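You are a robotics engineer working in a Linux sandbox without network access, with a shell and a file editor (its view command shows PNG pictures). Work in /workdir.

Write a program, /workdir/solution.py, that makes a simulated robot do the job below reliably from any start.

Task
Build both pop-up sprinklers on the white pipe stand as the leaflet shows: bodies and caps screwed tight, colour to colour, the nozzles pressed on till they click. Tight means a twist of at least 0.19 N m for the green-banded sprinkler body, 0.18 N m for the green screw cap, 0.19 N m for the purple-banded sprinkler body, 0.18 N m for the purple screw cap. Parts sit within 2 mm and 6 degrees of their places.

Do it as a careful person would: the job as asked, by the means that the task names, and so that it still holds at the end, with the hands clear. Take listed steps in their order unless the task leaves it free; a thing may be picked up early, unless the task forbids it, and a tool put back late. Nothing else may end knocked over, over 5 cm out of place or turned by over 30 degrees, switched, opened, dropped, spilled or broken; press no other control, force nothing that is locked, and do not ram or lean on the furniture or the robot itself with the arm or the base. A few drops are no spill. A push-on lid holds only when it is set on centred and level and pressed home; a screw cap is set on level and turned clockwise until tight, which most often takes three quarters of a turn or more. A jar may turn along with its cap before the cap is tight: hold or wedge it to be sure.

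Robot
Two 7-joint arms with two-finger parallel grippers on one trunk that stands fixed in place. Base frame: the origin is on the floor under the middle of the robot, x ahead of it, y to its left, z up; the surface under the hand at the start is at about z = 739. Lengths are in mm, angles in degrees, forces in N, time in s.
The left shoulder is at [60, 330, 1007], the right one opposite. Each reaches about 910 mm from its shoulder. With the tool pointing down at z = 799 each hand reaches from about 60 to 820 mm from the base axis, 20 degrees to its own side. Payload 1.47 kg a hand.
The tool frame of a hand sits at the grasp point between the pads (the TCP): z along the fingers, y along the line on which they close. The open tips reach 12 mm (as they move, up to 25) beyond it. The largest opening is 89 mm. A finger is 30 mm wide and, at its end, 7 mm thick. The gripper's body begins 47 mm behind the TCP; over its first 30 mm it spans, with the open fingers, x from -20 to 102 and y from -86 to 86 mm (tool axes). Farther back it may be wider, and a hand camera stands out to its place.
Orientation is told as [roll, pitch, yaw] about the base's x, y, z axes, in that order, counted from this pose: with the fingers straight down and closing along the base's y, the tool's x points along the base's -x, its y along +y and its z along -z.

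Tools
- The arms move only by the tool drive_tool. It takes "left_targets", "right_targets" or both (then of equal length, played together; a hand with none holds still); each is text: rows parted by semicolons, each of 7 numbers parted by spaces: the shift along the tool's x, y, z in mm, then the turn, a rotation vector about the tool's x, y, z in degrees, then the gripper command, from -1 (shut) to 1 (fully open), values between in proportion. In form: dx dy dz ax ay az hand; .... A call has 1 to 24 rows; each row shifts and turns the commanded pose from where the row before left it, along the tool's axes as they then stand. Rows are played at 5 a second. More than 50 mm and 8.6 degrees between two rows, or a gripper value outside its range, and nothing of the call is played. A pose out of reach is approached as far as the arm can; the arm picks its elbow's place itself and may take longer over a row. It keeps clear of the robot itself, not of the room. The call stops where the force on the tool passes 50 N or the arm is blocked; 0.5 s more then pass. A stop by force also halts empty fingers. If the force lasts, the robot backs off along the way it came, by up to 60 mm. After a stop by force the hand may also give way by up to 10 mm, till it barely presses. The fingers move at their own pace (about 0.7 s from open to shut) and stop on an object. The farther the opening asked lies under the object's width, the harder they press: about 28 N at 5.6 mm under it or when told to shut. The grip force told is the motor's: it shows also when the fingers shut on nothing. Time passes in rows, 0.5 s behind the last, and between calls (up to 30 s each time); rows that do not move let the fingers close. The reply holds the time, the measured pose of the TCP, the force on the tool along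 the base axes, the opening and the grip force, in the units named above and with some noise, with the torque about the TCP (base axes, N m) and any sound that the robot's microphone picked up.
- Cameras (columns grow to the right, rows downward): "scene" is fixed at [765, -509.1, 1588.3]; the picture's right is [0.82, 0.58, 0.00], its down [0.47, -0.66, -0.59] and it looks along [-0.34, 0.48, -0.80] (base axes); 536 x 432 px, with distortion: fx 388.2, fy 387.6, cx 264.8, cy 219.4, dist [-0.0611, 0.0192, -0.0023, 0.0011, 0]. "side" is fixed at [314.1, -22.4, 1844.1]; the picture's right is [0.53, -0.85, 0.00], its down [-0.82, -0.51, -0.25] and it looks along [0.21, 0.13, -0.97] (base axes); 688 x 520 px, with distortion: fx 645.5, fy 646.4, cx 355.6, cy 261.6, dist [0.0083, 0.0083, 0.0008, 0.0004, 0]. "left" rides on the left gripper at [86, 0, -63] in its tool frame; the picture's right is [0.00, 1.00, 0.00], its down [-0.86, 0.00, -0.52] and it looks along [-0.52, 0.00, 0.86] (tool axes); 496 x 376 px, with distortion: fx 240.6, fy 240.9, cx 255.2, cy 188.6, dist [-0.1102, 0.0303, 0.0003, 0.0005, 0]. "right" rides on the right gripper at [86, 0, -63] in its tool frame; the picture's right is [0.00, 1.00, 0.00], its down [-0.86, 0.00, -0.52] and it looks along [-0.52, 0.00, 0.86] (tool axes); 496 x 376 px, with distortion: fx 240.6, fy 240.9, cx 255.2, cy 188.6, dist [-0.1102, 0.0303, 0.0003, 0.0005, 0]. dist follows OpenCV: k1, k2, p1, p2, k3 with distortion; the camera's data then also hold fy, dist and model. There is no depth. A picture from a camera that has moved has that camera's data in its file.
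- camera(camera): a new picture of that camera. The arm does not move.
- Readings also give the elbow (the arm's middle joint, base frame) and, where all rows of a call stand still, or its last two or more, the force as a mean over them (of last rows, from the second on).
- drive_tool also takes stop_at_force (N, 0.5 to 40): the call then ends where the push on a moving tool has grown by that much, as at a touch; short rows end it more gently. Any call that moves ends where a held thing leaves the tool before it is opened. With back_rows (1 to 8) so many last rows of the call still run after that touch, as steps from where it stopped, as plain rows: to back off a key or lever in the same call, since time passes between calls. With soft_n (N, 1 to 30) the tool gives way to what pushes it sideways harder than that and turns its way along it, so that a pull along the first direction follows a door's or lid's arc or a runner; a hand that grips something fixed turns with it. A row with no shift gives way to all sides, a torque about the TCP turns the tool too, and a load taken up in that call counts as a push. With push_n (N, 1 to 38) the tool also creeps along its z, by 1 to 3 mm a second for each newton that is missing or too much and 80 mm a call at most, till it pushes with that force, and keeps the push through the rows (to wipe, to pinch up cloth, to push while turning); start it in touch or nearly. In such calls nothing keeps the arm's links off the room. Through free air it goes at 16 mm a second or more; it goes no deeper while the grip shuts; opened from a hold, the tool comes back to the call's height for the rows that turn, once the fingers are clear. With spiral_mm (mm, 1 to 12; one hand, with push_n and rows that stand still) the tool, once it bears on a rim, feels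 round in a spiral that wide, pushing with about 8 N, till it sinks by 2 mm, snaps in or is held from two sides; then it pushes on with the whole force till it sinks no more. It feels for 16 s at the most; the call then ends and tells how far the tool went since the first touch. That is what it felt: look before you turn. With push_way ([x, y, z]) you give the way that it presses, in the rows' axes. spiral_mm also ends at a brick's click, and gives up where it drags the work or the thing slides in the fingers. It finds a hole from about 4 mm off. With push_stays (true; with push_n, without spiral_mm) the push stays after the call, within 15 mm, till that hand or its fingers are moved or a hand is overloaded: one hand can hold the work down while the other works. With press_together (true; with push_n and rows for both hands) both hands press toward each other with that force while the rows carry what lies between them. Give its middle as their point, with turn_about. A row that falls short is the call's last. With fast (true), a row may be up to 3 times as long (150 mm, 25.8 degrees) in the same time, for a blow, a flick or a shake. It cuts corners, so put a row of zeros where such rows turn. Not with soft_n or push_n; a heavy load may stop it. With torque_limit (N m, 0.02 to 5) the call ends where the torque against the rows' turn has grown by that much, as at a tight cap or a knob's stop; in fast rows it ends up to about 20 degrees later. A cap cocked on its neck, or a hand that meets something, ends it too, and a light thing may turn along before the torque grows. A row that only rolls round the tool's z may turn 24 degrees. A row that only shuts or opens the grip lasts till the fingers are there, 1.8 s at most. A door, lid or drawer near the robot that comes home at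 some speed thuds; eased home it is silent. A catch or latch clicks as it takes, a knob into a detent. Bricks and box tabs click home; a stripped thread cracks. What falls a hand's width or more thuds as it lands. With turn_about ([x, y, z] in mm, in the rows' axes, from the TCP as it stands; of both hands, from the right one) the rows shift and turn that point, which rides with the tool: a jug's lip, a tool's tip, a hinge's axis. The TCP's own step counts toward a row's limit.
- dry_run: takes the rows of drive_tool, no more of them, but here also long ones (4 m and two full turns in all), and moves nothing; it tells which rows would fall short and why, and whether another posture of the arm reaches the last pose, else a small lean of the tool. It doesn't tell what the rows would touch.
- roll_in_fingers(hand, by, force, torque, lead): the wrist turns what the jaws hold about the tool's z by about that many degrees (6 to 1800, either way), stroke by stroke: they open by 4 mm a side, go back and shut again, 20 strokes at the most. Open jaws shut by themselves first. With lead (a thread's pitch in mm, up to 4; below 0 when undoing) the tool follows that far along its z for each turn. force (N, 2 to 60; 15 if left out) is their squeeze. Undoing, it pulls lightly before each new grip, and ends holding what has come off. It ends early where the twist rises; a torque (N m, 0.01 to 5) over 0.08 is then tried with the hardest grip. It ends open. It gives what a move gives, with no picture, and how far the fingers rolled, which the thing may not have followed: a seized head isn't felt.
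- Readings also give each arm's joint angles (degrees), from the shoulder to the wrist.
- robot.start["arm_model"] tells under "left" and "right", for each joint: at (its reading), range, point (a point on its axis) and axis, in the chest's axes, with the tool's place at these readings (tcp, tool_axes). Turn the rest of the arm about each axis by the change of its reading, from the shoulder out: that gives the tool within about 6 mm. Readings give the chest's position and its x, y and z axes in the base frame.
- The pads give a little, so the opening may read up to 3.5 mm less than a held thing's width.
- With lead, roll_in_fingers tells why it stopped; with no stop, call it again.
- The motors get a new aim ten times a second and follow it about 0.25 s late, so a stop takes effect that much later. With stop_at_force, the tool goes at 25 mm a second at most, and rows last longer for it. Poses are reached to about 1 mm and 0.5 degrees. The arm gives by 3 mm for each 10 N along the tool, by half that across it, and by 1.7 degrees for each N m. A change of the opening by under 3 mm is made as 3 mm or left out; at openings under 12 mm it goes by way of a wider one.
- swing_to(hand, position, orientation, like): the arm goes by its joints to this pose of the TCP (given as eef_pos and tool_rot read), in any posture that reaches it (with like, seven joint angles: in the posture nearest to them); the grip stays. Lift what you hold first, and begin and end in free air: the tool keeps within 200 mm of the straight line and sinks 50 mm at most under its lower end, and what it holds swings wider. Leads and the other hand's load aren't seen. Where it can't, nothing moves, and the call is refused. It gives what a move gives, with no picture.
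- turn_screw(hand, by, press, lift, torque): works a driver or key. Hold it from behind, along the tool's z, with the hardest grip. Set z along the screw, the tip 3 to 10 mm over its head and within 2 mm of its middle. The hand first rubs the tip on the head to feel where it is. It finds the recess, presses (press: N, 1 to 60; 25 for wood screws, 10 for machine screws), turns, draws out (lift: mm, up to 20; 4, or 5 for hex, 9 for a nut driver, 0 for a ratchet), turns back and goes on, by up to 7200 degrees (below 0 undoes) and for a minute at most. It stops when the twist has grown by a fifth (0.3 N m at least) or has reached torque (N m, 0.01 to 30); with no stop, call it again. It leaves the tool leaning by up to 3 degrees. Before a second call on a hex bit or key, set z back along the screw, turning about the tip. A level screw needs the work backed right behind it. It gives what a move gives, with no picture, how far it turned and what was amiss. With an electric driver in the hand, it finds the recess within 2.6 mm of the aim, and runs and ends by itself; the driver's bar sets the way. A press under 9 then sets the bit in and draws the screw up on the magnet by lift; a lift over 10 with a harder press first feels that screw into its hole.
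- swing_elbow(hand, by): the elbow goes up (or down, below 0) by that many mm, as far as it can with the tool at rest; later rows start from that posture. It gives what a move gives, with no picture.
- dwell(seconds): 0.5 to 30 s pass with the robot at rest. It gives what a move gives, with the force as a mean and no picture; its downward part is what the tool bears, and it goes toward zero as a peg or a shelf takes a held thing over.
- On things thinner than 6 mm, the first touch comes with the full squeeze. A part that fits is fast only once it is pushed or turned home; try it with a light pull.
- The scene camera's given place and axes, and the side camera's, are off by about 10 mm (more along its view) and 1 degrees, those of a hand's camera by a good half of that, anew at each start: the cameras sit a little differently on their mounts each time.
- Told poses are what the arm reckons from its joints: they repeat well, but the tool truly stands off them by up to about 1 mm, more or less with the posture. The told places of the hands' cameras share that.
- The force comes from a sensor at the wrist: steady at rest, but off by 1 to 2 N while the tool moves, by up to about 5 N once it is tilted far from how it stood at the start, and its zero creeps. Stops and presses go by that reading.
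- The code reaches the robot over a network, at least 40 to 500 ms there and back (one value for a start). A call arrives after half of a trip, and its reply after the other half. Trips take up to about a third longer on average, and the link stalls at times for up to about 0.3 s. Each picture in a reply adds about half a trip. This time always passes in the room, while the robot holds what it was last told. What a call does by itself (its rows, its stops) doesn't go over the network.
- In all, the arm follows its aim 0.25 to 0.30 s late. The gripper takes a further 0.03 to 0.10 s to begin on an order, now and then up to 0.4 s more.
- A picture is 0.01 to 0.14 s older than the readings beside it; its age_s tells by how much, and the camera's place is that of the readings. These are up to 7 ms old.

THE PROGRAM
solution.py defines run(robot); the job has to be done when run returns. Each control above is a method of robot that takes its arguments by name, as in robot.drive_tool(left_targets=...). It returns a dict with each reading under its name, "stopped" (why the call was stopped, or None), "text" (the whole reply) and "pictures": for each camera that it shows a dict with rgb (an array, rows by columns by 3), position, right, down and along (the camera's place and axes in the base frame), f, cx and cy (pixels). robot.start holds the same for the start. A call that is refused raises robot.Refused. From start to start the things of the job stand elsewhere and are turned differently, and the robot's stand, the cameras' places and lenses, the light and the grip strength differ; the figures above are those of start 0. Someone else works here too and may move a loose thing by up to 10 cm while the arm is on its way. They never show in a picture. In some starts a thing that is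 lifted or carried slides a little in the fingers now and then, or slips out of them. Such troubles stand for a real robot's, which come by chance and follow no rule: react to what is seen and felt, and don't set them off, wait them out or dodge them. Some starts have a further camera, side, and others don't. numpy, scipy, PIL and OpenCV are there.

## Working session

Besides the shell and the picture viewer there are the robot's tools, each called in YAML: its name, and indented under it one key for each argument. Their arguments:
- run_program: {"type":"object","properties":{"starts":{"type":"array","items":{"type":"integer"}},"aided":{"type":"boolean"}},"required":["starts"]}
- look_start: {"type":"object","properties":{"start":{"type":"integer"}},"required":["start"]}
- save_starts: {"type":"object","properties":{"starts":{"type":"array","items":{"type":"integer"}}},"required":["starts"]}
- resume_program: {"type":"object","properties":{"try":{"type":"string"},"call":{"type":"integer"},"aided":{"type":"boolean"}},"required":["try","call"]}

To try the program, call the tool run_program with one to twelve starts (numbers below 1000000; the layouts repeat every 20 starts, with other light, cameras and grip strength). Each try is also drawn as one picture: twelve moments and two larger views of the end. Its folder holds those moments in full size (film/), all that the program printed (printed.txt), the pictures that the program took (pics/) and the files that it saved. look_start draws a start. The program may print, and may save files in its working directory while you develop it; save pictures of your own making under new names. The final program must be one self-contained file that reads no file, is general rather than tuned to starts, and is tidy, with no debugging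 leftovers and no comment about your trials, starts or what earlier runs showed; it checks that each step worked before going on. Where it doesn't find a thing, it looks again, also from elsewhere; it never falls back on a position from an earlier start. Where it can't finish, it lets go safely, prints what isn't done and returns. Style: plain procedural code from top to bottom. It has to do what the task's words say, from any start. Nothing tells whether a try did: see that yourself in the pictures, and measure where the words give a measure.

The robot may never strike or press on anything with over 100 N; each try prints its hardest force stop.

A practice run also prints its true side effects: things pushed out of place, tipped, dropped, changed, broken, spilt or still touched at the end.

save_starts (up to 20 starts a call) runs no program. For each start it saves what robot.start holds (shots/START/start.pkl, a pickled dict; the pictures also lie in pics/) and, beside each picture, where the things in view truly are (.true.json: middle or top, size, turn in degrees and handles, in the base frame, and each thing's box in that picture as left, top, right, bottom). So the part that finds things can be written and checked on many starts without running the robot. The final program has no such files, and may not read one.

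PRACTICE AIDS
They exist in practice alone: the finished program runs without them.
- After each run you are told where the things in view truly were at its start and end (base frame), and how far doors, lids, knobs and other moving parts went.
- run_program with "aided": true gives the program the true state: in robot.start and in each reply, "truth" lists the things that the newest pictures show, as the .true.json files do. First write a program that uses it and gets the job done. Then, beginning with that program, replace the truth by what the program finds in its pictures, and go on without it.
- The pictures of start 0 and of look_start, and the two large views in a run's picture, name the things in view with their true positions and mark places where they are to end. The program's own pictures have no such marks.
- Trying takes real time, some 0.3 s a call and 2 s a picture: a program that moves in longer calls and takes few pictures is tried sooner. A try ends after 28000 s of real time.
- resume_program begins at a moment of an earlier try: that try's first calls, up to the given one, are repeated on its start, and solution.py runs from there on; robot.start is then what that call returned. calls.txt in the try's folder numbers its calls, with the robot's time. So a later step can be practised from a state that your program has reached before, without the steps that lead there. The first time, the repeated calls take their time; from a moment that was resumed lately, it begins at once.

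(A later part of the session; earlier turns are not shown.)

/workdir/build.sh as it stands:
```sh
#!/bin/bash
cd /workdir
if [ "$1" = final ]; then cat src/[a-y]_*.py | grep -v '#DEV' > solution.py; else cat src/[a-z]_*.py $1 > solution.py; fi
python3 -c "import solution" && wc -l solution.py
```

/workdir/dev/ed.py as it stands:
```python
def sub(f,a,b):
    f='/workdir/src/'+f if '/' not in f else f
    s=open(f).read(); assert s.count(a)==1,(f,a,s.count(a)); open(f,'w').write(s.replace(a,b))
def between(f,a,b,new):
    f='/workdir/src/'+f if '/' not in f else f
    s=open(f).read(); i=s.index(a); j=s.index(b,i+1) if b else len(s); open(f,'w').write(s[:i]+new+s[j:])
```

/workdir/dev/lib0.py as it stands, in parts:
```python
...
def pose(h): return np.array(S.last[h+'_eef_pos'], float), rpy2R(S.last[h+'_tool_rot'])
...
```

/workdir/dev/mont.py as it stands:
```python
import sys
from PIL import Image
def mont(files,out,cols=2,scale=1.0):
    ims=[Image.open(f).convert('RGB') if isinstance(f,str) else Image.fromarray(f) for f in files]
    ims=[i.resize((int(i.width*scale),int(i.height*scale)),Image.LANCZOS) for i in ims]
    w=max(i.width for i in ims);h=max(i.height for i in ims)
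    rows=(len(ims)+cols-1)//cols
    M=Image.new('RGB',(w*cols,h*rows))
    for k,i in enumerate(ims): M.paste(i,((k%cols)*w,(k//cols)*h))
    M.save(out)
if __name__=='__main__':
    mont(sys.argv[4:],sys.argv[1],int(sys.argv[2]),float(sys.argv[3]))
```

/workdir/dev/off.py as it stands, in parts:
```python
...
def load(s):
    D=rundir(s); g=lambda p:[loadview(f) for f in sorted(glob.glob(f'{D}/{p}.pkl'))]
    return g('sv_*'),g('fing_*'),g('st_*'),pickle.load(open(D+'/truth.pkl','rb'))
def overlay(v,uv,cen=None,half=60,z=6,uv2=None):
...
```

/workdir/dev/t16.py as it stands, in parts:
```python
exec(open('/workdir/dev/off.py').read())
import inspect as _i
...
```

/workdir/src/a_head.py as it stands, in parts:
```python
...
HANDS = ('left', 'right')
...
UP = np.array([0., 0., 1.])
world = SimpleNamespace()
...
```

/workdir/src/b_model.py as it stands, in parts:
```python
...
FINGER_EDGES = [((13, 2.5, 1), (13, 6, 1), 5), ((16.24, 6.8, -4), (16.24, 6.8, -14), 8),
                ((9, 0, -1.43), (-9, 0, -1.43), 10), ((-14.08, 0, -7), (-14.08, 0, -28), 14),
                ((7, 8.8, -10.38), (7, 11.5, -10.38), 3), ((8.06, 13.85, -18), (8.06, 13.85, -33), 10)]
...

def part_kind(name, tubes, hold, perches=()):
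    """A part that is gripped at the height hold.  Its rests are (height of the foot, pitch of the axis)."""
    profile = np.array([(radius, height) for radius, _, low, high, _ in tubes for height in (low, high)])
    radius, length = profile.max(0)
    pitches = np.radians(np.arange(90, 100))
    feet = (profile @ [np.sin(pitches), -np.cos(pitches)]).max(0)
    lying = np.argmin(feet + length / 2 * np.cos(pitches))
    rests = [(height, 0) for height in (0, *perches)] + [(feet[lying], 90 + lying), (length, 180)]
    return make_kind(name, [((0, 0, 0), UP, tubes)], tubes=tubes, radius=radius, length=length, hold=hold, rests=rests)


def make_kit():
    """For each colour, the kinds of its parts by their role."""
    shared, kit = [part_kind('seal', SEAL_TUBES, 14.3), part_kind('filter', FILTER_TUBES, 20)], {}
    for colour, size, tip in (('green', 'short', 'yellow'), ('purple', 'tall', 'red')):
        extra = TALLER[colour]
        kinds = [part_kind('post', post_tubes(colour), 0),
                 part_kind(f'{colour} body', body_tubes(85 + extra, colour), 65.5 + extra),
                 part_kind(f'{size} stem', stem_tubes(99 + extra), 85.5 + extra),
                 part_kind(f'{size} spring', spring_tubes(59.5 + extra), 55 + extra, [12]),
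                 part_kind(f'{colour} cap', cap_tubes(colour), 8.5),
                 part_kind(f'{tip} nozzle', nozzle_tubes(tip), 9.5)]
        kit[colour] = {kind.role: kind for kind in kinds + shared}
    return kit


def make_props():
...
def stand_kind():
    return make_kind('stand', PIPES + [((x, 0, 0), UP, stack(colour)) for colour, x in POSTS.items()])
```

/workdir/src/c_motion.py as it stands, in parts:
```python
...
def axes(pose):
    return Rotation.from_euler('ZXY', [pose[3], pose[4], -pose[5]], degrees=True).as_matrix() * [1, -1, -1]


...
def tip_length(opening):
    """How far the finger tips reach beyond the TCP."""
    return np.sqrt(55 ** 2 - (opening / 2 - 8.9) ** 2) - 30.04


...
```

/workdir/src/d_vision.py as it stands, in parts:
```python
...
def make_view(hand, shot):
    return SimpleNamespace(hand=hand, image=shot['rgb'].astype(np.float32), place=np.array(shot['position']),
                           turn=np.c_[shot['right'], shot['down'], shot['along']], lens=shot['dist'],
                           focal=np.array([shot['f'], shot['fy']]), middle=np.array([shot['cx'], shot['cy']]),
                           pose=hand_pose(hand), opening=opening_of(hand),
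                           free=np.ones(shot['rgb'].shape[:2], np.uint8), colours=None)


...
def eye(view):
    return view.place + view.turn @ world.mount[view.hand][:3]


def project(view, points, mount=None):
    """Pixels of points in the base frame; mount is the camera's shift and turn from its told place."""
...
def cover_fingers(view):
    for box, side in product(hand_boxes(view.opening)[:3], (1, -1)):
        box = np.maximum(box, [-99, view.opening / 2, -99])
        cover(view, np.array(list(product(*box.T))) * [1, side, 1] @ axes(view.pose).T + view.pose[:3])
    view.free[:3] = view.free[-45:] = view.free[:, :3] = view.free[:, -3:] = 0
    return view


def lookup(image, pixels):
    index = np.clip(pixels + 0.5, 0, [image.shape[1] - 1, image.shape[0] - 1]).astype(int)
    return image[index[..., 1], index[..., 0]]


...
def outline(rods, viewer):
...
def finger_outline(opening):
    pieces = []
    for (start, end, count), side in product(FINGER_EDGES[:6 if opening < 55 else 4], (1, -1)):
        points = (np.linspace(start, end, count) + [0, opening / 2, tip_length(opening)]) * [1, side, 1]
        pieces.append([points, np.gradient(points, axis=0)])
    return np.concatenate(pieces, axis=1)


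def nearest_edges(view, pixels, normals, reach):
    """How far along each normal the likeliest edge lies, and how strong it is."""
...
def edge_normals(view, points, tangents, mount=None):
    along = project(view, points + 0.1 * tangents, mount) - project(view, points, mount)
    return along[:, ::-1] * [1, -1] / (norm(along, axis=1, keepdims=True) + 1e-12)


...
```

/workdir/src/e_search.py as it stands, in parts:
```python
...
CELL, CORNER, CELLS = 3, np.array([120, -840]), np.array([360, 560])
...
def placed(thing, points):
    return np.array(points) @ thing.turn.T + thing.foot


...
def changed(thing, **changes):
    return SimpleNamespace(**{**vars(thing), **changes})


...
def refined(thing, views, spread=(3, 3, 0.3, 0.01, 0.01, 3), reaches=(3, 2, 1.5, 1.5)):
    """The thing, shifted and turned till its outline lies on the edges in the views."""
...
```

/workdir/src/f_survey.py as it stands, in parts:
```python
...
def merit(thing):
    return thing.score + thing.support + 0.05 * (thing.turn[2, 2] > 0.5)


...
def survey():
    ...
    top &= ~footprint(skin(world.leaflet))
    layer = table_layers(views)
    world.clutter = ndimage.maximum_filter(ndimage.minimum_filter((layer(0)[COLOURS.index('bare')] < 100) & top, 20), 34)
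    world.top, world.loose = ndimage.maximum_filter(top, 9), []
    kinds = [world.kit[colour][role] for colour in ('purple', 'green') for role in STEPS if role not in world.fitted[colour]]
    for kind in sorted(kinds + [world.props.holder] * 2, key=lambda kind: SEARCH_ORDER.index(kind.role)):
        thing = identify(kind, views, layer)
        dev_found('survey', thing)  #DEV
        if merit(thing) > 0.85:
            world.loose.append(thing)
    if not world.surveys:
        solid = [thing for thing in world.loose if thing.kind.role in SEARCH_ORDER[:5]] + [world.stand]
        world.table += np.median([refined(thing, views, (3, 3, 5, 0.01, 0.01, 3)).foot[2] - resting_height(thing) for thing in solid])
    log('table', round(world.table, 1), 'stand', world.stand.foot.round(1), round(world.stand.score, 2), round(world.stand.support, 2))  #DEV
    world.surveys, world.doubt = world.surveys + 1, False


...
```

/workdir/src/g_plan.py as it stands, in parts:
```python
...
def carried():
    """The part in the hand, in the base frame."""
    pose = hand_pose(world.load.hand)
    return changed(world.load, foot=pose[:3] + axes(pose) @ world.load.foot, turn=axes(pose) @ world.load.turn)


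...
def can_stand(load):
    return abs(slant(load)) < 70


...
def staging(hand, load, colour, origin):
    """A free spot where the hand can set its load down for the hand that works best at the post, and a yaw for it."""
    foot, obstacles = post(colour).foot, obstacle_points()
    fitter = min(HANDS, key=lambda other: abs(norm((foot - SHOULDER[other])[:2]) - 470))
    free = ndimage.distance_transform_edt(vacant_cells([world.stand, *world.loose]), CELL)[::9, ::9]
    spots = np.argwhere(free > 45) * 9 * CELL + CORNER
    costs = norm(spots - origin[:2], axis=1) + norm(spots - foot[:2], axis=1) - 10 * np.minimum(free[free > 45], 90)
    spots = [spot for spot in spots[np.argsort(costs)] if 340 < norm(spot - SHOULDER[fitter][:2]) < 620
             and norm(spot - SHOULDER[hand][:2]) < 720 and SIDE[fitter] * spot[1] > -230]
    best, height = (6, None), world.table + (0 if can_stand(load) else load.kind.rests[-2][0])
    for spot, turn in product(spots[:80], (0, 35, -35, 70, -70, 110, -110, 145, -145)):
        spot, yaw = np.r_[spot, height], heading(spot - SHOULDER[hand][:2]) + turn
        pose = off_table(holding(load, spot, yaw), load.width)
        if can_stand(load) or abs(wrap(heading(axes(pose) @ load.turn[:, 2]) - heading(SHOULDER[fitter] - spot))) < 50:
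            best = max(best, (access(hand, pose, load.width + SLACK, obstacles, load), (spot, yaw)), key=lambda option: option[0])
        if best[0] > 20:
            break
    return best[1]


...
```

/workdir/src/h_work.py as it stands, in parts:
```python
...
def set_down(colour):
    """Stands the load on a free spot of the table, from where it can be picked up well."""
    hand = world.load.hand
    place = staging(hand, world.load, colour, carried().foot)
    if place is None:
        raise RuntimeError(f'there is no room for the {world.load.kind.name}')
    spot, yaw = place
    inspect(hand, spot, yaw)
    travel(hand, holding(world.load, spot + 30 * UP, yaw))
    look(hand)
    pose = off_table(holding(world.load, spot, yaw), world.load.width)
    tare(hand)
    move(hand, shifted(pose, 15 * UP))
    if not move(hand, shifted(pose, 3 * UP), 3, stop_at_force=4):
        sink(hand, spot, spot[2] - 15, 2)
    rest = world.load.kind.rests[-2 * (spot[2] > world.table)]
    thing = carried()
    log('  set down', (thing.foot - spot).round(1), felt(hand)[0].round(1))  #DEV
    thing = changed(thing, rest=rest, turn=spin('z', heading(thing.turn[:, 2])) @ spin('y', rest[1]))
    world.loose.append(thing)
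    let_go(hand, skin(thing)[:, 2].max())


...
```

```bash
cd /workdir && cat > dev/t17.py <<'E'
exec(open('/workdir/dev/off.py').read())
E0=np.array([[a,b] for a,b,_ in FINGER_EDGES],float); N=[n for *_,n in FINGER_EDGES]
def pts(w,g,nu):
    E=E0+g[:36].reshape(6,2,3); P=[]
    for i in range(6 if w<55 else 4):
        for sd in(1,-1):
            p=np.linspace(*E[i],N[i])+[0,w/2,tip_length(w)]
            if w>55: p=p+g[36:39]+[0,g[39]*(p[:,2]-tip_length(w)).mean()/20,0]
            P.append(p*[1,sd,1]+[0,nu[1+(w>55)],0])
    return np.vstack(P)
cams=[]
for f in sorted(glob.glob('/workdir/v/ba*.pkl')):
    x,C,m,FV=pickle.load(open(f,'rb')); world.mount=m
    for j,h in enumerate(HANDS):
        obs=[]
        for d in FV[h]:
            v=SimpleNamespace(**d); P,Tn=finger_outline(v.opening)@axes(v.pose).T; P=P+v.pose[:3]
            u=project(v,P); n=edge_normals(v,P,Tn); miss,stg=nearest_edges(v,u,n,2)
            sg=np.sign(lookup(v.image,u+2*n).sum(1)-lookup(v.image,u-2*n).sum(1))
            obs.append((v,u+miss[:,None]*n,n,np.minimum(stg/10,1)*(abs(miss)<.9)*lookup(v.free,u),sg))
        def res(mt,g,nu): return np.concatenate([(((project(v,pts(v.opening,g,nu)@axes(v.pose).T+v.pose[:3],mt)-q)*n).sum(1)+nu[0]*sg)*w for v,q,n,w,sg in obs])
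        z=np.r_[m[h],np.zeros(3),np.zeros(40)]; F=lambda z:res(z[:6],z[9:],z[6:9]); r=F(z)
        J=np.array([(F(z+e*.01)-r)/.01 for e in np.eye(49)]).T
        cams.append((r,J,x[6*j:6*j+6]-m[h],C[6*j:6*j+6,6*j:6*j+6],m[h],f[-6:-4]+h[0]))
for nus in ([1e-3,1e-3,1e-3],[.3,1e-3,1e-3],[.3,.3,.3]):
    A=np.eye(40)/1.5**2; b=np.zeros(40); W=1/.3**2
    for r,J,d,C,m,_ in cams:
        H=J.T@J*W; g=-J.T@r*W; P=np.linalg.inv(C*100); H[:6,:6]+=P; g[:6]+=P@d; H[6:9,6:9]+=np.diag(np.array(nus)**-2.)
        K=H[9:,:9]@np.linalg.inv(H[:9,:9]); A+=H[9:,9:]-K@H[:9,9:]; b+=g[9:]-K@g[:9]
    G=np.linalg.solve(A,b); out=[]; rr=[]
    for r,J,d,C,m,nm in cams:
        r2=r+J[:,9:]@G; Jc=J[:,:9]; pr=np.r_[5,5,10,.35,.35,.35,nus]**-2.
        s=np.linalg.solve(Jc.T@Jc*W+np.diag(pr),-Jc.T@r2*W-pr*np.r_[m,0,0,0]); out.append(np.r_[s[:6]-d,s[6:]]); rr.append((r2+Jc@s).std())
    out=np.array(out); print(nus,'mean',out.mean(0),'\n std',out.std(0),'rms px',np.mean(rr).round(3)); print((E0+G[:36].reshape(6,2,3)).reshape(6,6),G[36:])
    print(out[:,3])
M=np.array([c[4]+c[2] for c in cams]); print('BA mounts',M.mean(0),M.std(0)); M=np.array([c[4] for c in cams]); print('finger mounts',M.mean(0),M.std(0)); print(np.array([c[2] for c in cams]).std(0))
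E
python3 dev/t17.py
```

```text
[0.001, 0.001, 0.001] mean [-0.18 -0.01 -0.01  0.02  0.    0.01 -0.   -0.    0.  ] 
 std [0.42 0.68 0.56 0.22 0.15 0.09 0.   0.   0.  ] rms px 0.191
[[ 13.09   2.5    1.05  12.85   6.     1.41]
 [ 13.87   7.41  -4.    13.89   7.44 -14.  ]
 [  9.     0.46   1.68  -9.     0.39   1.5 ]
 [-17.46   0.39  -7.   -17.3    0.33 -28.01]
 [  4.64   8.8   -8.     4.19  11.5   -7.75]
 [  5.55  14.64 -18.     5.66  14.65 -33.  ]] [ 0.29  0.93 -0.74  0.03]
[-0.11 -0.13  0.06  0.27 -0.1  -0.15 -0.03  0.04 -0.07 -0.22 -0.06 -0.1   0.04  0.35 -0.36  0.23 -0.12 -0.17  0.07  0.06  0.08  0.34 -0.28 -0.07 -0.06  0.19  0.28 -0.11  0.22 -0.23 -0.46  0.11  0.31
 -0.11  0.15  0.86  0.3   0.05 -0.22 -0.11 -0.09 -0.15 -0.17  0.12  0.14  0.09  0.07  0.33  0.13 -0.03 -0.19  0.23  0.06 -0.22  0.4  -0.3   0.02 -0.1   0.04 -0.11]
[0.3, 0.001, 0.001] mean [-0.17 -0.   -0.02  0.02 -0.    0.01 -0.16 -0.    0.  ] 
 std [0.41 0.66 0.57 0.21 0.13 0.09 0.1  0.   0.  ] rms px 0.17
[[ 13.11   2.5    1.14  12.88   6.     1.49]
 [ 13.8    7.5   -4.    13.81   7.53 -14.  ]
 [  9.     0.39   1.74  -9.     0.32   1.54]
 [-17.48   0.31  -7.   -17.48   0.31 -28.  ]
 [  4.68   8.8   -7.95   4.22  11.5   -7.69]
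 [  5.44  14.74 -18.     5.55  14.74 -33.  ]] [ 0.34  0.93 -0.81  0.02]
[ 0.16 -0.05 -0.07  0.13 -0.08  0.03 -0.06 -0.19 -0.12 -0.11  0.04 -0.01  0.05  0.49 -0.3   0.22 -0.15 -0.09 -0.02  0.17  0.13  0.56 -0.14 -0.21  0.06 -0.02  0.41 -0.02  0.28 -0.14 -0.39 -0.04  0.16
  0.04  0.16  0.8   0.21  0.2  -0.1  -0.25 -0.08 -0.13 -0.04  0.09  0.06  0.22 -0.16  0.3   0.03 -0.13 -0.08 -0.13 -0.06 -0.22  0.22 -0.21  0.1  -0.08 -0.1  -0.15]
[0.3, 0.3, 0.3] mean [-0.33 -0.   -0.02  0.02  0.07 -0.02 -0.16 -0.02  0.02] 
 std [0.42 0.66 0.57 0.22 0.14 0.09 0.1  0.02 0.02] rms px 0.165
[[ 13.06   2.5    1.21  12.81   6.     1.58]
 [ 13.66   7.54  -4.    13.68   7.56 -14.  ]
 [  9.     0.4    1.87  -9.     0.33   1.67]
 [-17.58   0.32  -7.   -17.58   0.32 -28.  ]
 [  4.7    8.8   -7.97   4.23  11.5   -7.7 ]
 [  5.32  14.78 -18.     5.47  14.77 -33.  ]] [ 0.46  0.91 -0.95  0.01]
[ 0.16 -0.06 -0.09  0.17 -0.08  0.02 -0.08 -0.18 -0.12 -0.12  0.03  0.01  0.16  0.5  -0.31  0.22 -0.14 -0.11 -0.    0.18  0.12  0.57 -0.14 -0.21  0.06  0.01  0.4  -0.02  0.27 -0.13 -0.39 -0.04  0.2
  0.02  0.14  0.87  0.19  0.21 -0.1  -0.26 -0.08 -0.12 -0.05  0.1   0.07  0.21 -0.19  0.29  0.03 -0.15 -0.08 -0.12 -0.05 -0.21  0.21 -0.22  0.1  -0.08 -0.1  -0.17]
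BA mounts [ 0.3   0.71 -0.18 -0.15  0.12  0.08] [4.24 3.95 6.4  0.33 0.34 0.34]
finger mounts [ 0.16  0.61 -0.13 -0.18  0.1   0.09] [4.16 3.75 6.46 0.29 0.31 0.32]
[0.42 0.72 0.54 0.24 0.14 0.1 ]
```

```bash
cd /workdir && python3 - <<'E'
exec(open('/workdir/dev/ed.py').read())
f='b_model.py'
sub(f,"def part_kind(name, tubes, hold, perches=()):\n","def part_kind(name, tubes, hold):\n")
sub(f,"    rests = [(height, 0) for height in (0, *perches)] + [(feet[lying], 90 + lying), (length, 180)]\n",
"    rests = [(0, 0), (feet[lying], 90 + lying), (12, 0) if 'spring' in name else (length, 180)]\n")
sub(f,"55 + extra, [12])","55 + extra)")
sub(f,'''"""A part that is gripped at the height hold.  Its rests are (height of the foot, pitch of the axis)."""''','''"""A part that is gripped at the height hold.

    Its rests, as height of the foot and pitch of the axis, are upright, lying, and on a holder or upside down.
    """''')
sub('g_plan.py','rests[-2][0]','rests[1][0]')
sub('h_work.py','rests[-2 * (spot[2] > world.table)]','rests[not can_stand(world.load)]')
sub('f_survey.py','merit(thing) > 0.85','merit(thing) > 0.7')
E
./build.sh
```

```text
1428 solution.py
```

run_program:
  starts: [0,48]
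  aided: true

```text
start 0: the program ran to its end; ended at 1450 s after 807 calls; force stops 0; side effects: none; picture: runs/017_start0/film.png
truly, at the start (base frame, mm): white pipe stand middle [520.0, 86.0, 765.0], turned -78.0 degrees; short riser stem middle [349.0, 259.0, 788.0], turned 155.0 degrees; short riser spring middle [328.0, 456.0, 769.0], turned -28.0 degrees; wiper seal middle [710.0, 201.0, 746.0], turned 146.0 degrees; nozzle filter middle [518.0, 261.0, 750.0], turned -48.0 degrees; tall riser stem middle [687.0, -39.0, 806.0], turned 101.0 degrees; tall riser spring middle [423.0, -285.0, 798.0], turned -108.0 degrees; wiper seal middle [770.0, -220.0, 746.0], turned 34.0 degrees; nozzle filter middle [553.0, -313.0, 750.0], turned 98.0 degrees; green-banded sprinkler body middle [583.0, 440.0, 758.0], turned 14.0 degrees; green screw cap middle [363.0, 69.0, 748.0], turned 111.0 degrees; yellow spray nozzle middle [720.0, 87.0, 747.0], turned 92.0 degrees; purple-banded sprinkler body middle [590.0, -125.0, 758.0], turned -12.0 degrees; purple screw cap middle [595.0, -238.0, 748.0], turned 77.0 degrees; red spray nozzle middle [375.0, -52.0, 747.0], turned 107.0 degrees; wooden parts holder middle [379.0, 420.0, 758.0], turned -84.0 degrees
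truly, at the end (base frame, mm): 
Trying again: the green body has left the fingers.
Trying again: the green body has left the fingers.
Trying again: the green body lies otherwise than it seemed.
Trying again: the green body lies otherwise than it seemed.
Trying again: the green body lies otherwise than it seemed.
Trying again: the green body lies otherwise than it seemed.
Trying again: the green body lies otherwise than it seemed.
Trying again: the green body lies otherwise than it seemed.
Trying again: the green body lies otherwise than it seemed.
Trying again: the green body lies otherwise than it seemed.
Stopped: the green body could not be fitted.

start 48: the program ran to its end; ended at 713 s after 380 calls; force stops 0; side effects: none; picture: runs/017_start48/film.png
truly, at the start (base frame, mm): white pipe stand middle [458.0, 99.0, 762.0], turned -90.0 degrees; short riser stem middle [642.0, 138.0, 785.0], turned 82.0 degrees; short riser spring middle [400.0, 344.0, 766.0], turned -143.0 degrees; wiper seal middle [278.0, 324.0, 743.0], turned 5.0 degrees; nozzle filter middle [333.0, 196.0, 747.0], turned -118.0 degrees; tall riser stem middle [278.0, 104.0, 803.0], turned -175.0 degrees; tall riser spring middle [379.0, -273.0, 795.0], turned -95.0 degrees; wiper seal middle [509.0, -137.0, 743.0], turned -145.0 degrees; nozzle filter middle [282.0, -376.0, 747.0], turned -114.0 degrees; green-banded sprinkler body middle [478.0, 477.0, 755.0], turned 172.0 degrees; green screw cap middle [463.0, 395.0, 745.0], turned 130.0 degrees; yellow spray nozzle middle [277.0, 151.0, 744.0], turned -170.0 degrees; purple-banded sprinkler body middle [560.0, -325.0, 755.0], turned -83.0 degrees; purple screw cap middle [424.0, -87.0, 745.0],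 turned -111.0 degrees; red spray nozzle middle [324.0, 91.0, 744.0], turned -26.0 degrees; wooden parts holder middle [381.0, -243.0, 755.0], turned -95.0 degrees
truly, at the end (base frame, mm): white pipe stand middle [458.0, 99.0, 762.0], turned -90.0 degrees; short riser stem middle [642.0, 138.0, 785.0], turned 82.0 degrees; short riser spring middle [400.0, 344.0, 766.0], turned -143.0 degrees; wiper seal middle [278.0, 324.0, 743.0], turned 5.0 degrees; nozzle filter middle [333.0, 196.0, 747.0], turned -118.0 degrees; tall riser stem middle [278.0, 104.0, 803.0], turned -175.0 degrees; tall riser spring middle [379.0, -273.0, 795.0], turned -95.0 degrees; wiper seal middle [509.0, -137.0, 743.0], turned -145.0 degrees; nozzle filter middle [282.0, -376.0, 747.0], turned -114.0 degrees; green-banded sprinkler body middle [444.0, 513.0, 778.0], turned -113.0 degrees; green screw cap middle [463.0, 395.0, 745.0], turned 130.0 degrees; yellow spray nozzle middle [277.0, 151.0, 744.0], turned -170.0 degrees; purple-banded sprinkler body middle [560.0, -325.0, 755.0], turned -83.0 degrees; purple screw cap middle [424.0, -87.0, 745.0], turned -111.0 degrees; red spray nozzle middle [324.0, 91.0, 744.0], turned -26.0 degrees; wooden parts holder middle [323.0, 427.0, 755.0], turned -89.0 degrees
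Trying again: the green body lies otherwise than it seemed.
Stopped: the green body is nowhere to be seen.
```

```bash
cd /workdir; for s in 0 48; do grep -v "survey [^g]" runs/017_start$s/log.txt | grep -v "survey green cap" | head -42 | cut -c1-220; echo; done
```

```text
[17 p2] mount left [(array([-2.56877337,  3.12028072,  9.9845311 ,  0.13406574,  0.20511406, -0.19260294]), 0.9882432)]
[31 p4] mount right [(array([ 1.73416256, -0.1563041 ,  5.20885265,  0.37900731,  0.61932086, -0.36898146]), 0.9662162)]
[131 p16]    survey green body [603. 444. 757.] 90 score 0.44 0.49 err 20.2 BAD
[131 p16] table 738.8 stand [505.1  82.4 738.5] 0.29 0.67
[131 p16] PLAN green body [562. 434. 757.] 223 ('left', -28.0, 14.121299401779657, False)
[161 p18]   near [('green body', 0.62)]
[161 p18]    close green body [605. 445. 757.] 90 score 0.53 0.57 err 22.8 BAD
[168 p19]   low [ 0.07 -0.09  0.84] z 1.11 0.53 0.5 0.44
[175 p19]   gripped 35.2 36.8 [ 0.02  0.2  -0.18 -0.01  0.   -0.2 ] [0.  0.  0.  0.  0.  0.1] [-0.2 -0.2  0.5]
[178 p19]   >> stopped in row 4 (left hand): the held thing left the tool; the commanded pose is now the measured one [] {} 0.0
[178 p19] RETRY the green body has left the fingers
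[185 p20]   TRUTH green-banded sprinkler body [582.0, 529.0, 758.0] -77.0 90 [738.0, 778.0]
[274 p31]    survey green body [582. 529. 757.] 90 score 0.46 0.7 err 0.3 
[274 p31] table 738.8 stand [505.1  82.3 738.6] 0.27 0.64
[274 p31] PLAN green body [624. 538. 757.] 208 ('left', 45.0, 12.811611018856269, False)
[305 p33]   near [('green body', 0.76)]
[305 p33]    close green body [586. 530. 757.] 90 score 0.46 0.46 err 3.6 
[313 p34]   low [ 0.24 -0.24 -0.8 ] z -0.79 0.52 0.56 0.84
[322 p34]   gripped 37.2 36.8 [-0.08 -0.07 -0.51 -0.01 -0.21 -0.1 ] [0.  0.  0.1 0.  0.  0. ] [-0.1 -0.3  0.1]
[333 p35]   TRUTH load off [-2.1  0.5 -2.2] tilt 30 30.5
[333 p35]   load [ 0.82 -0.26 -0.94] [0.53] [0.41] 0.75 37.2
[335 p35]   >> stopped in row 5 (left hand): the held thing left the tool; the commanded pose is now the measured one ['heard: thud'] {} 0.0
[335 p35] RETRY the green body has left the fingers
[434 p47]    survey green body [ 99. 805. 781.] 0 score 0.0 0.0 err 556.3 BAD
[434 p47] table 738.8 stand [505.2  82.6 738.5] 0.31 0.67
[543 p59]    survey green body [554. 554. 781.] 180 score 0.08 0.83 err 37.8 BAD
[543 p59] table 738.8 stand [505.3  82.4 738.5] 0.28 0.67
[543 p59] PLAN green body [554. 554. 823.] 462 ('left', 55.0, 23.62875912405339, False)
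[571 p61]   near [('green body', 0.61)]
[571 p61]    close green body [817. 527. 781.] 0 score 0.09 0.3 err 234.6 BAD
[571 p61] RETRY the green body lies otherwise than it seemed
[665 p73]    survey green body [554. 554. 781.] 180 score 0.07 0.82 err 37.7 BAD
[665 p73] table 738.8 stand [504.9  82.3 738.7] 0.27 0.66
[665 p73] PLAN green body [554. 554. 823.] 461 ('left', -45.0, 69.31194311169153, False)
[695 p75]   near [('green body', 0.62)]
[695 p75]    close green body [810. 593. 781.] 180 score 0.22 0.31 err 236.7 BAD
[695 p75] RETRY the green body lies otherwise than it seemed
[705 p76] FELL SHORT left [ 660.  110. 1070.    0.    0.    0.] [ 663.  126. 1068.    1.   -0.   -0.] [175.1 -58.6 -93.3  38.3 -66.9 112.2  38.1] None
[795 p87]    survey green body [554. 554. 781.] 180 score 0.21 0.78 err 37.7 BAD
[795 p87] table 738.8 stand [505.1  82.5 738.5] 0.31 0.68
[795 p87] PLAN green body [554. 554. 824.] 460 ('left', -45.0, 60.8549843551267, False)
[823 p89]   near [('green body', 0.62)]

[19 p2] mount left [(array([ 2.24565707, -0.28663179, 11.50678881, -0.18906941,  0.45722105,  0.17785345]), 0.94760454)]
[36 p4] mount right [(array([ 5.04220477, -3.30924467,  2.16776447,  0.43487637, -0.5502201 ,  0.40026858]), 0.9803889)]
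[141 p16]    survey green body [479. 477. 753.] 90 score 0.52 0.71 err 1.0 
[141 p16] table 734.9 stand [443.8  98.4 735.3] 0.32 0.59
[141 p16] PLAN green body [437. 483. 753.] 212 ('left', -35.0, -7.599275798107017, False)
[180 p18]   near [('green body', 0.81), ('green cap', 0.95), ('holder', 0.88), ('short spring', 0.96)]
[180 p18]    close green body [478. 477. 753.] 90 score 0.5 0.61 err 0.2 
[187 p19]   low [0.01 0.34 0.49] z 0.13 0.64 0.64 0.53
[194 p19]   gripped 37.2 36.8 [-0.27  0.14  0.27 -0.05 -0.41  0.2 ] [0.1 0.  0.1 0.  0.  0. ] [0.1 0.2 0.1]
[205 p20]   load [-0.66 -0.24  1.05] [0.47] [0.36] -1.2 37.2
[213 p21]   TRUTH load off [-0.4 -0.2  0.3] tilt 53 54.9
[213 p21]   load [-0.56 -0.15  1.03] [0.46] [0.3] 0.79 36.8
[213 p21]   near [('green cap', 0.92), ('holder', 0.92), ('short spring', 1.0)]
[219 p22]   TRUTH load off [ 0.2 -0.7  0.5] tilt 3 0.2
[219 p22]   load [ 0.52  0.12 -0.76] [0.38] [0.25] 0.96 36.8
[223 p22]   set down [-0.3  0.8  1.9] [-0.7 -0.   6.5]
[226 p22] PLAN green body [444. 511. 737.] 3 ('left', 0.0, 30.0, True)
[237 p23]   TRUTH green-banded sprinkler body [444.0, 513.0, 778.0] -113.0 0 [736.0, 821.0]
[243 p24]   near [('green cap', 0.99), ('holder', 0.89), ('short spring', 0.93), ('green body', 0.72)]
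[243 p24]    close green body [759. 492. 777.] 0 score 0.12 0.35 err 281.5 BAD
[243 p24] RETRY the green body lies otherwise than it seemed
[344 p36]    survey green body [464. 406. 753.] 90 score 0.22 0.3 err 72.2 BAD
[344 p36] table 734.9 stand [444.   98.9 736.5] 0.29 0.65
[461 p48]    survey green body [462. 389. 753.] 90 score 0.26 0.26 err 89.9 BAD
[461 p48] table 734.9 stand [444.   98.6 735.1] 0.33 0.59
[578 p60]    survey green body [461. 387. 753.] 90 score 0.24 0.28 err 91.9 BAD
[578 p60] table 734.9 stand [443.9  98.7 735.6] 0.32 0.61
[695 p72]    survey green body [465. 406. 753.] 90 score 0.22 0.28 err 72.0 BAD
[695 p72] table 734.9 stand [444.   99.2 736.3] 0.3 0.66
[695 p72] STOPPED the green body is nowhere to be seen
```

```bash
cd /workdir && cat >> dev/off.py <<'E'
def restore(run,n):
    """View n of a try, with the world as it was."""
    d=pickle.load(open(glob.glob(f'/workdir/runs/{run}')[0]+f'/v{n:03d}.pkl','rb'))
    if not hasattr(world,'kit'): world.kit=make_kit(); world.props=make_props()
    vars(world).update(readings=d['last'],mount=d['mount'],table=d['table'],tone=d['tone'],fitted=d['fitted'],rim=d['rim'],doubt=False,surveys=1)
    for k in('clutter','top'): setattr(world,k,np.unpackbits(d[k]).reshape(CELLS)>0)
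    K={k.name:k for k in [*world.kit['green'].values(),*world.kit['purple'].values(),*vars(world.props).values(),stand_kind()]}
    mk=lambda t:t and SimpleNamespace(kind=K[t['name']],**{k:v for k,v in t.items() if k!='name'})
    world.load,world.stand,world.leaflet=map(mk,(d['load'],d['stand'],d['leaflet'])); world.loose=[mk(t) for t in d['loose']]
    d['pic']['rgb']=cv2.imdecode(d['pic']['rgb'],1); v=make_view(d['hand'],d['pic']); v.truth=d['truth']
    return cover_fingers(v)
def show(v,t,half=60,z=4): return overlay(v,project(v,placed(t,outline(t.kind.rods,(eye(v)-t.foot)@t.turn)[0])),half=half,z=z)
E
cat > /tmp/q.py <<'E'
exec(open('/workdir/dev/off.py').read())
ims=[]
for r,n in (('017_start0',34),('017_start0',35),('017_start48',20),('017_start48',22),('017_start48',23),('017_start48',24)):
    v=restore(r,n); t=carried() if world.load else world.loose[-1]; ims.append(show(v,t,125,2))
mont(ims,'/workdir/v/a.png',3)
E
python3 /tmp/q.py
```

```text
(no output)
```

View /workdir/v/a.png

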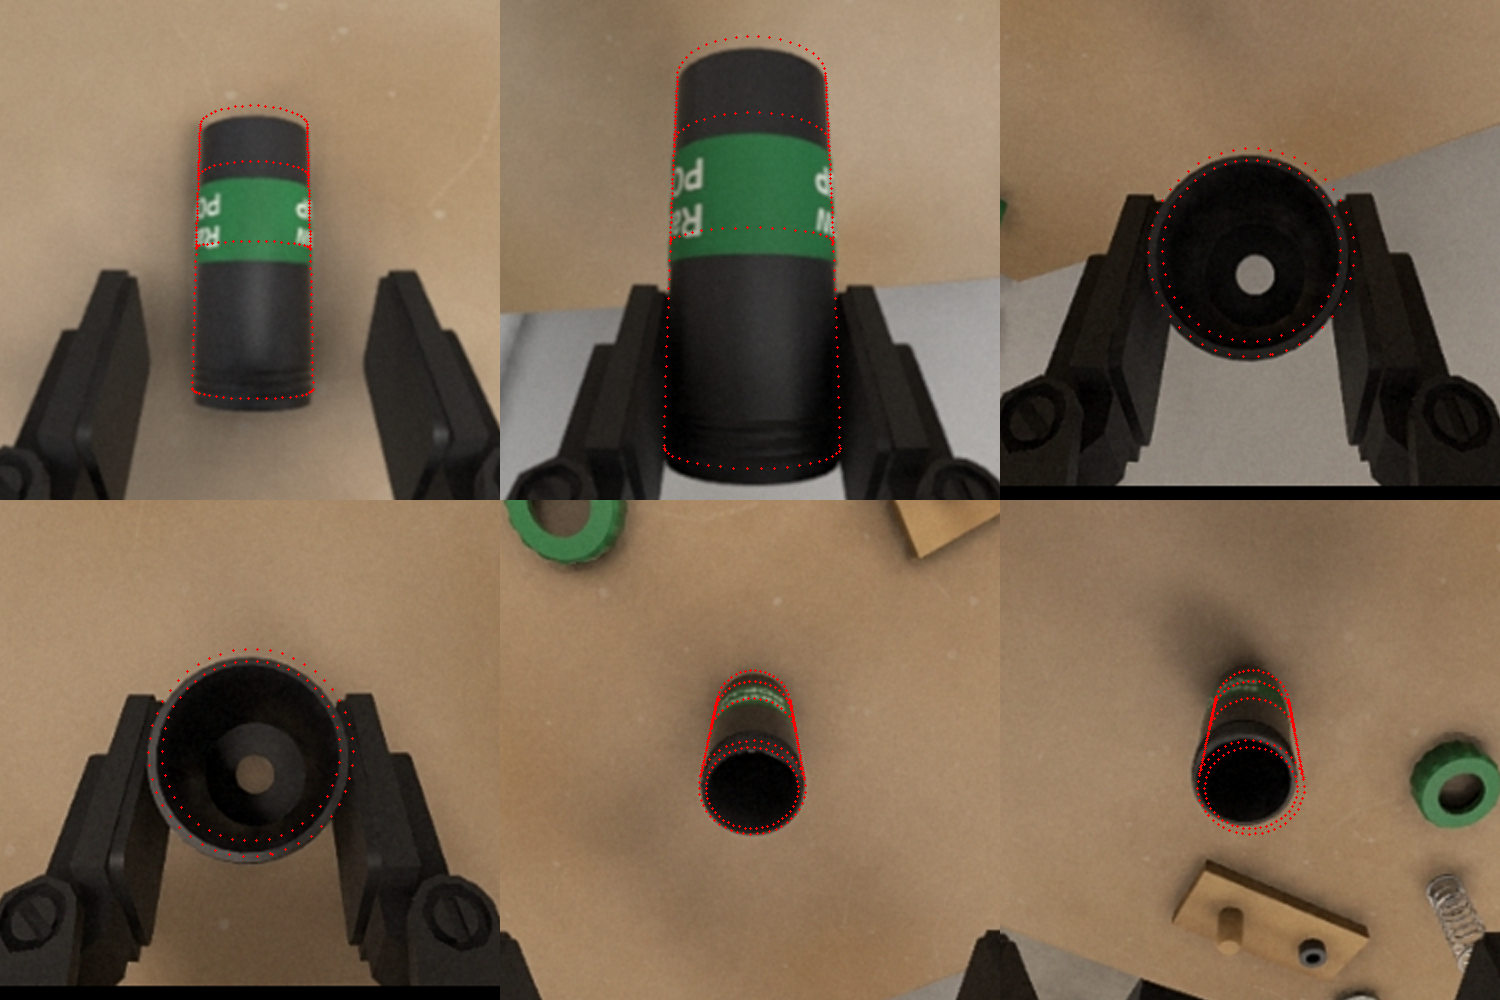

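```bash
cd /workdir && cat > /tmp/q.py <<'E'
exec(open('/workdir/dev/off.py').read())
ims=[]
for r,ns in (('017_start0',(32,33,34)),('017_start48',(17,18,19)),('017_start48',(23,24))):
    V=[restore(r,n) for n in ns]; t=world.loose[-1]
    t.kind=part_kind('green body',[(18.4,10,0,20,'dark'),(18.4,0,20,44,'green'),(18.4,0,44,75,'dark'),(17.5,16,75,85,'dark')],65)
    t=refined(t,V,(3,3,1,.01,.01,3),(9,7,5,4,3,2,1.5)); print(t.foot,t.support,placed(t,42.5*UP),[u['centre'] for u in V[-1].truth if 'green-b' in u['name']])
    for v in V[-2:]:
        v.image=255*(v.image/255)**.6; ims.append(show(v,t,83,3) if v is V[-1] and len(V)==3 else show(v,t,50,5))
mont(ims,'/workdir/v/a.png',3)
E
python3 /tmp/q.py
```

```text
[623.84 538.23 757.78] 0.8183983167012533 [582.39 528.85 757.78] [[582.0, 529.0, 758.0]]
[435.84 483.17 753.55] 0.7538153330485026 [477.89 476.98 753.55] [[478.0, 477.0, 755.0]]
[444.59 513.69 735.29] 0.560484766960144 [444.59 513.69 777.79] [[444.0, 513.0, 778.0]]
```

View /workdir/v/a.png

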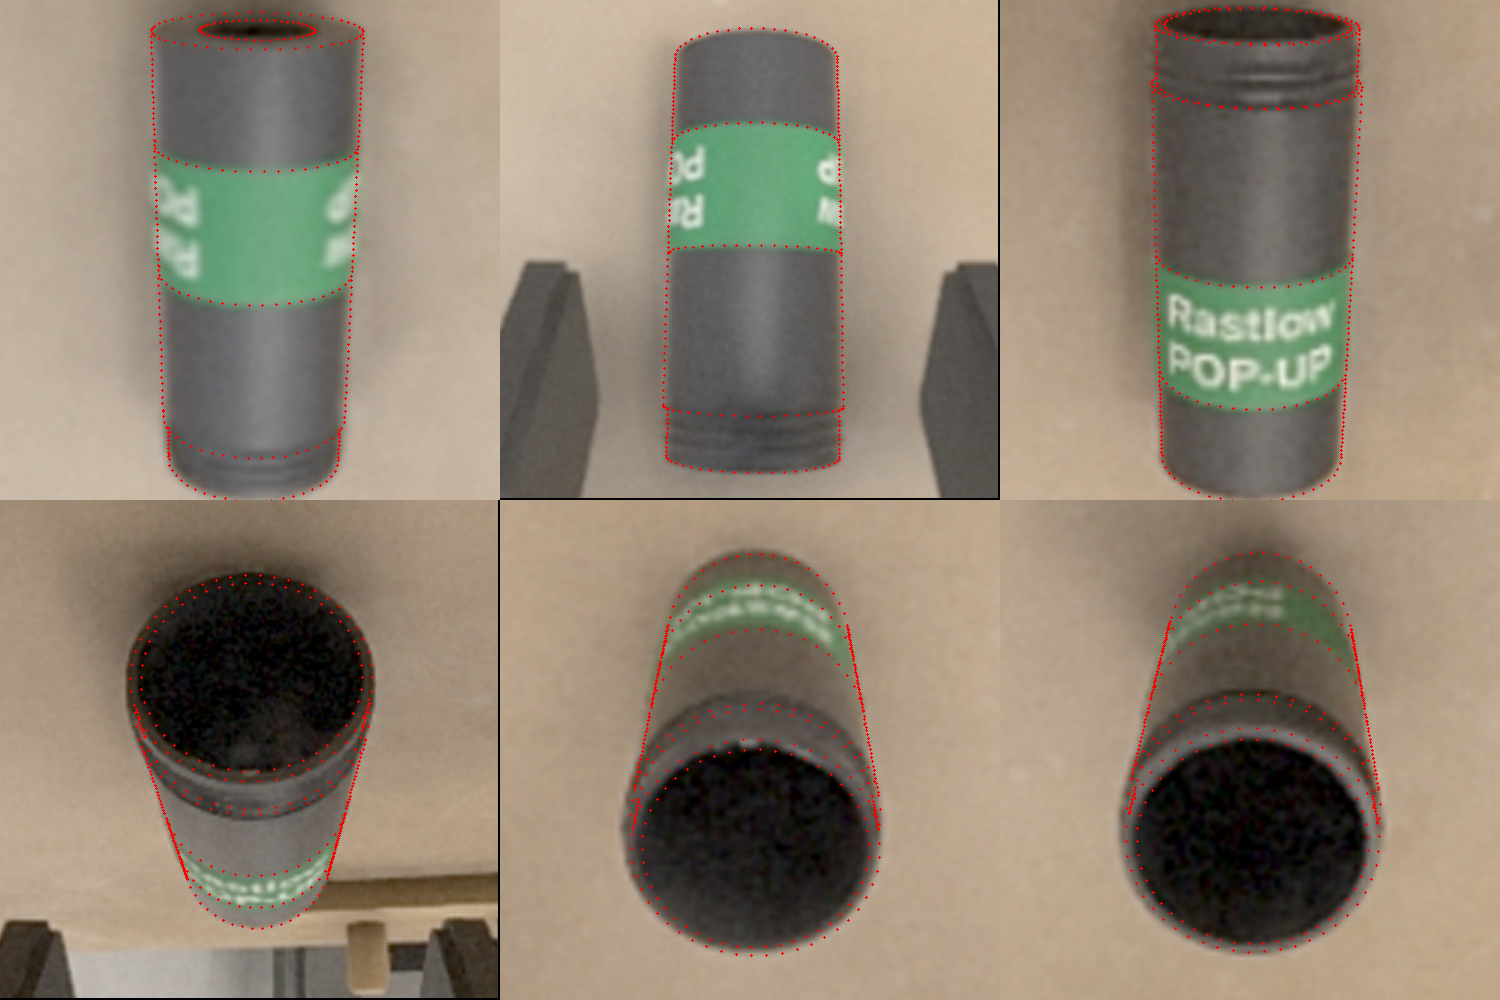

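```bash
cd /workdir && cat >> dev/off.py <<'E'
def quality(t,V):
    q=[]
    for v in V:
        P,Tn=outline(t.kind.rods,(eye(v)-t.foot)@t.turn); P=placed(t,P); u=project(v,P); f=lookup(v.free,u)>0
        if f.sum()<20: continue
        miss,stg=nearest_edges(v,u[f],edge_normals(v,P[f],Tn[f]@t.turn.T),2); q.append(np.mean(np.exp(-(miss/.7)**2)*np.minimum(stg/5,1)))
    return np.mean(q)
def tune(cases,make,p,step=.4,rounds=3,spread=(3,3,1,.01,.01,3)):
    p=np.array(p,float)
    def f(p): 
        return np.mean([quality(changed(t,kind=make(p,t)),V) for t,V in cases])
    for r in range(rounds):
        cases=[(refined(changed(t,kind=make(p,t)),V,spread,(8,6,4,3,2,1.5) if r==0 else (2,1.5)),V) for t,V in cases]
        for i in range(len(p)):
            d=np.arange(-3,4)*step/(r+1); q=[f(p+np.eye(len(p))[i]*x) for x in d]; p[i]+=d[np.argmax(q)]
        print(p,round(max(q),3),flush=True)
    return cases
E
cat > /tmp/q.py <<'E'
exec(open('/workdir/dev/off.py').read())
C=[]
for r,ns in (('017_start0',(32,33,34)),('017_start48',(17,18,19)),('017_start48',(23,24))):
    V=[restore(r,n) for n in ns]; t=world.loose[-1]
    for v in V:
        m=world.mount[v.hand]; v.place=eye(v); v.turn=v.turn@cv2.Rodrigues(np.radians(m[3:]))[0]
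    C.append((t,V))
world.mount={h:np.zeros(6) for h in HANDS}
mk=lambda p,t:part_kind('green body',[(p[0],p[1],0,p[2],'dark'),(p[0],0,p[2],p[3],'green'),(p[0],0,p[3],p[4],'dark'),(p[5],p[6],p[4],p[7],'dark')],65)
tune(C,mk,[18.2,10,20,44,75,18,16,85])
C=[]
for r in ('017_start0','017_start48'):
    V=[restore(r,n) for n in range(5,18)][:-1]; t=[t for t in world.loose if t.kind.name=='purple body'][0]
    for v in V:
        m=world.mount[v.hand]; v.place=eye(v); v.turn=v.turn@cv2.Rodrigues(np.radians(m[3:]))[0]
    C.append((t,V))
world.mount={h:np.zeros(6) for h in HANDS}
tune(C,mk,[18.2,10,20,44,110,18,16,120],.8)
E
python3 /tmp/q.py
```

```text
[18.2 10.4 20.  44.  75.  18.  16.4 85. ] 0.578
[18.2 10.4 19.8 44.2 75.2 17.8 16.4 85.2] 0.592
[18.2  10.4  19.93 44.2  75.07 17.8  16.27 85.2 ] 0.593
[ 17.4  10.8  20.   44.  112.4  16.4  16.  120. ] 0.41
[ 17.4  10.8  20.   44.4 112.4  16.8  16.4 120. ] 0.447
[ 17.4   10.53  20.    44.67 112.93  17.07  16.67 120.27] 0.452
```

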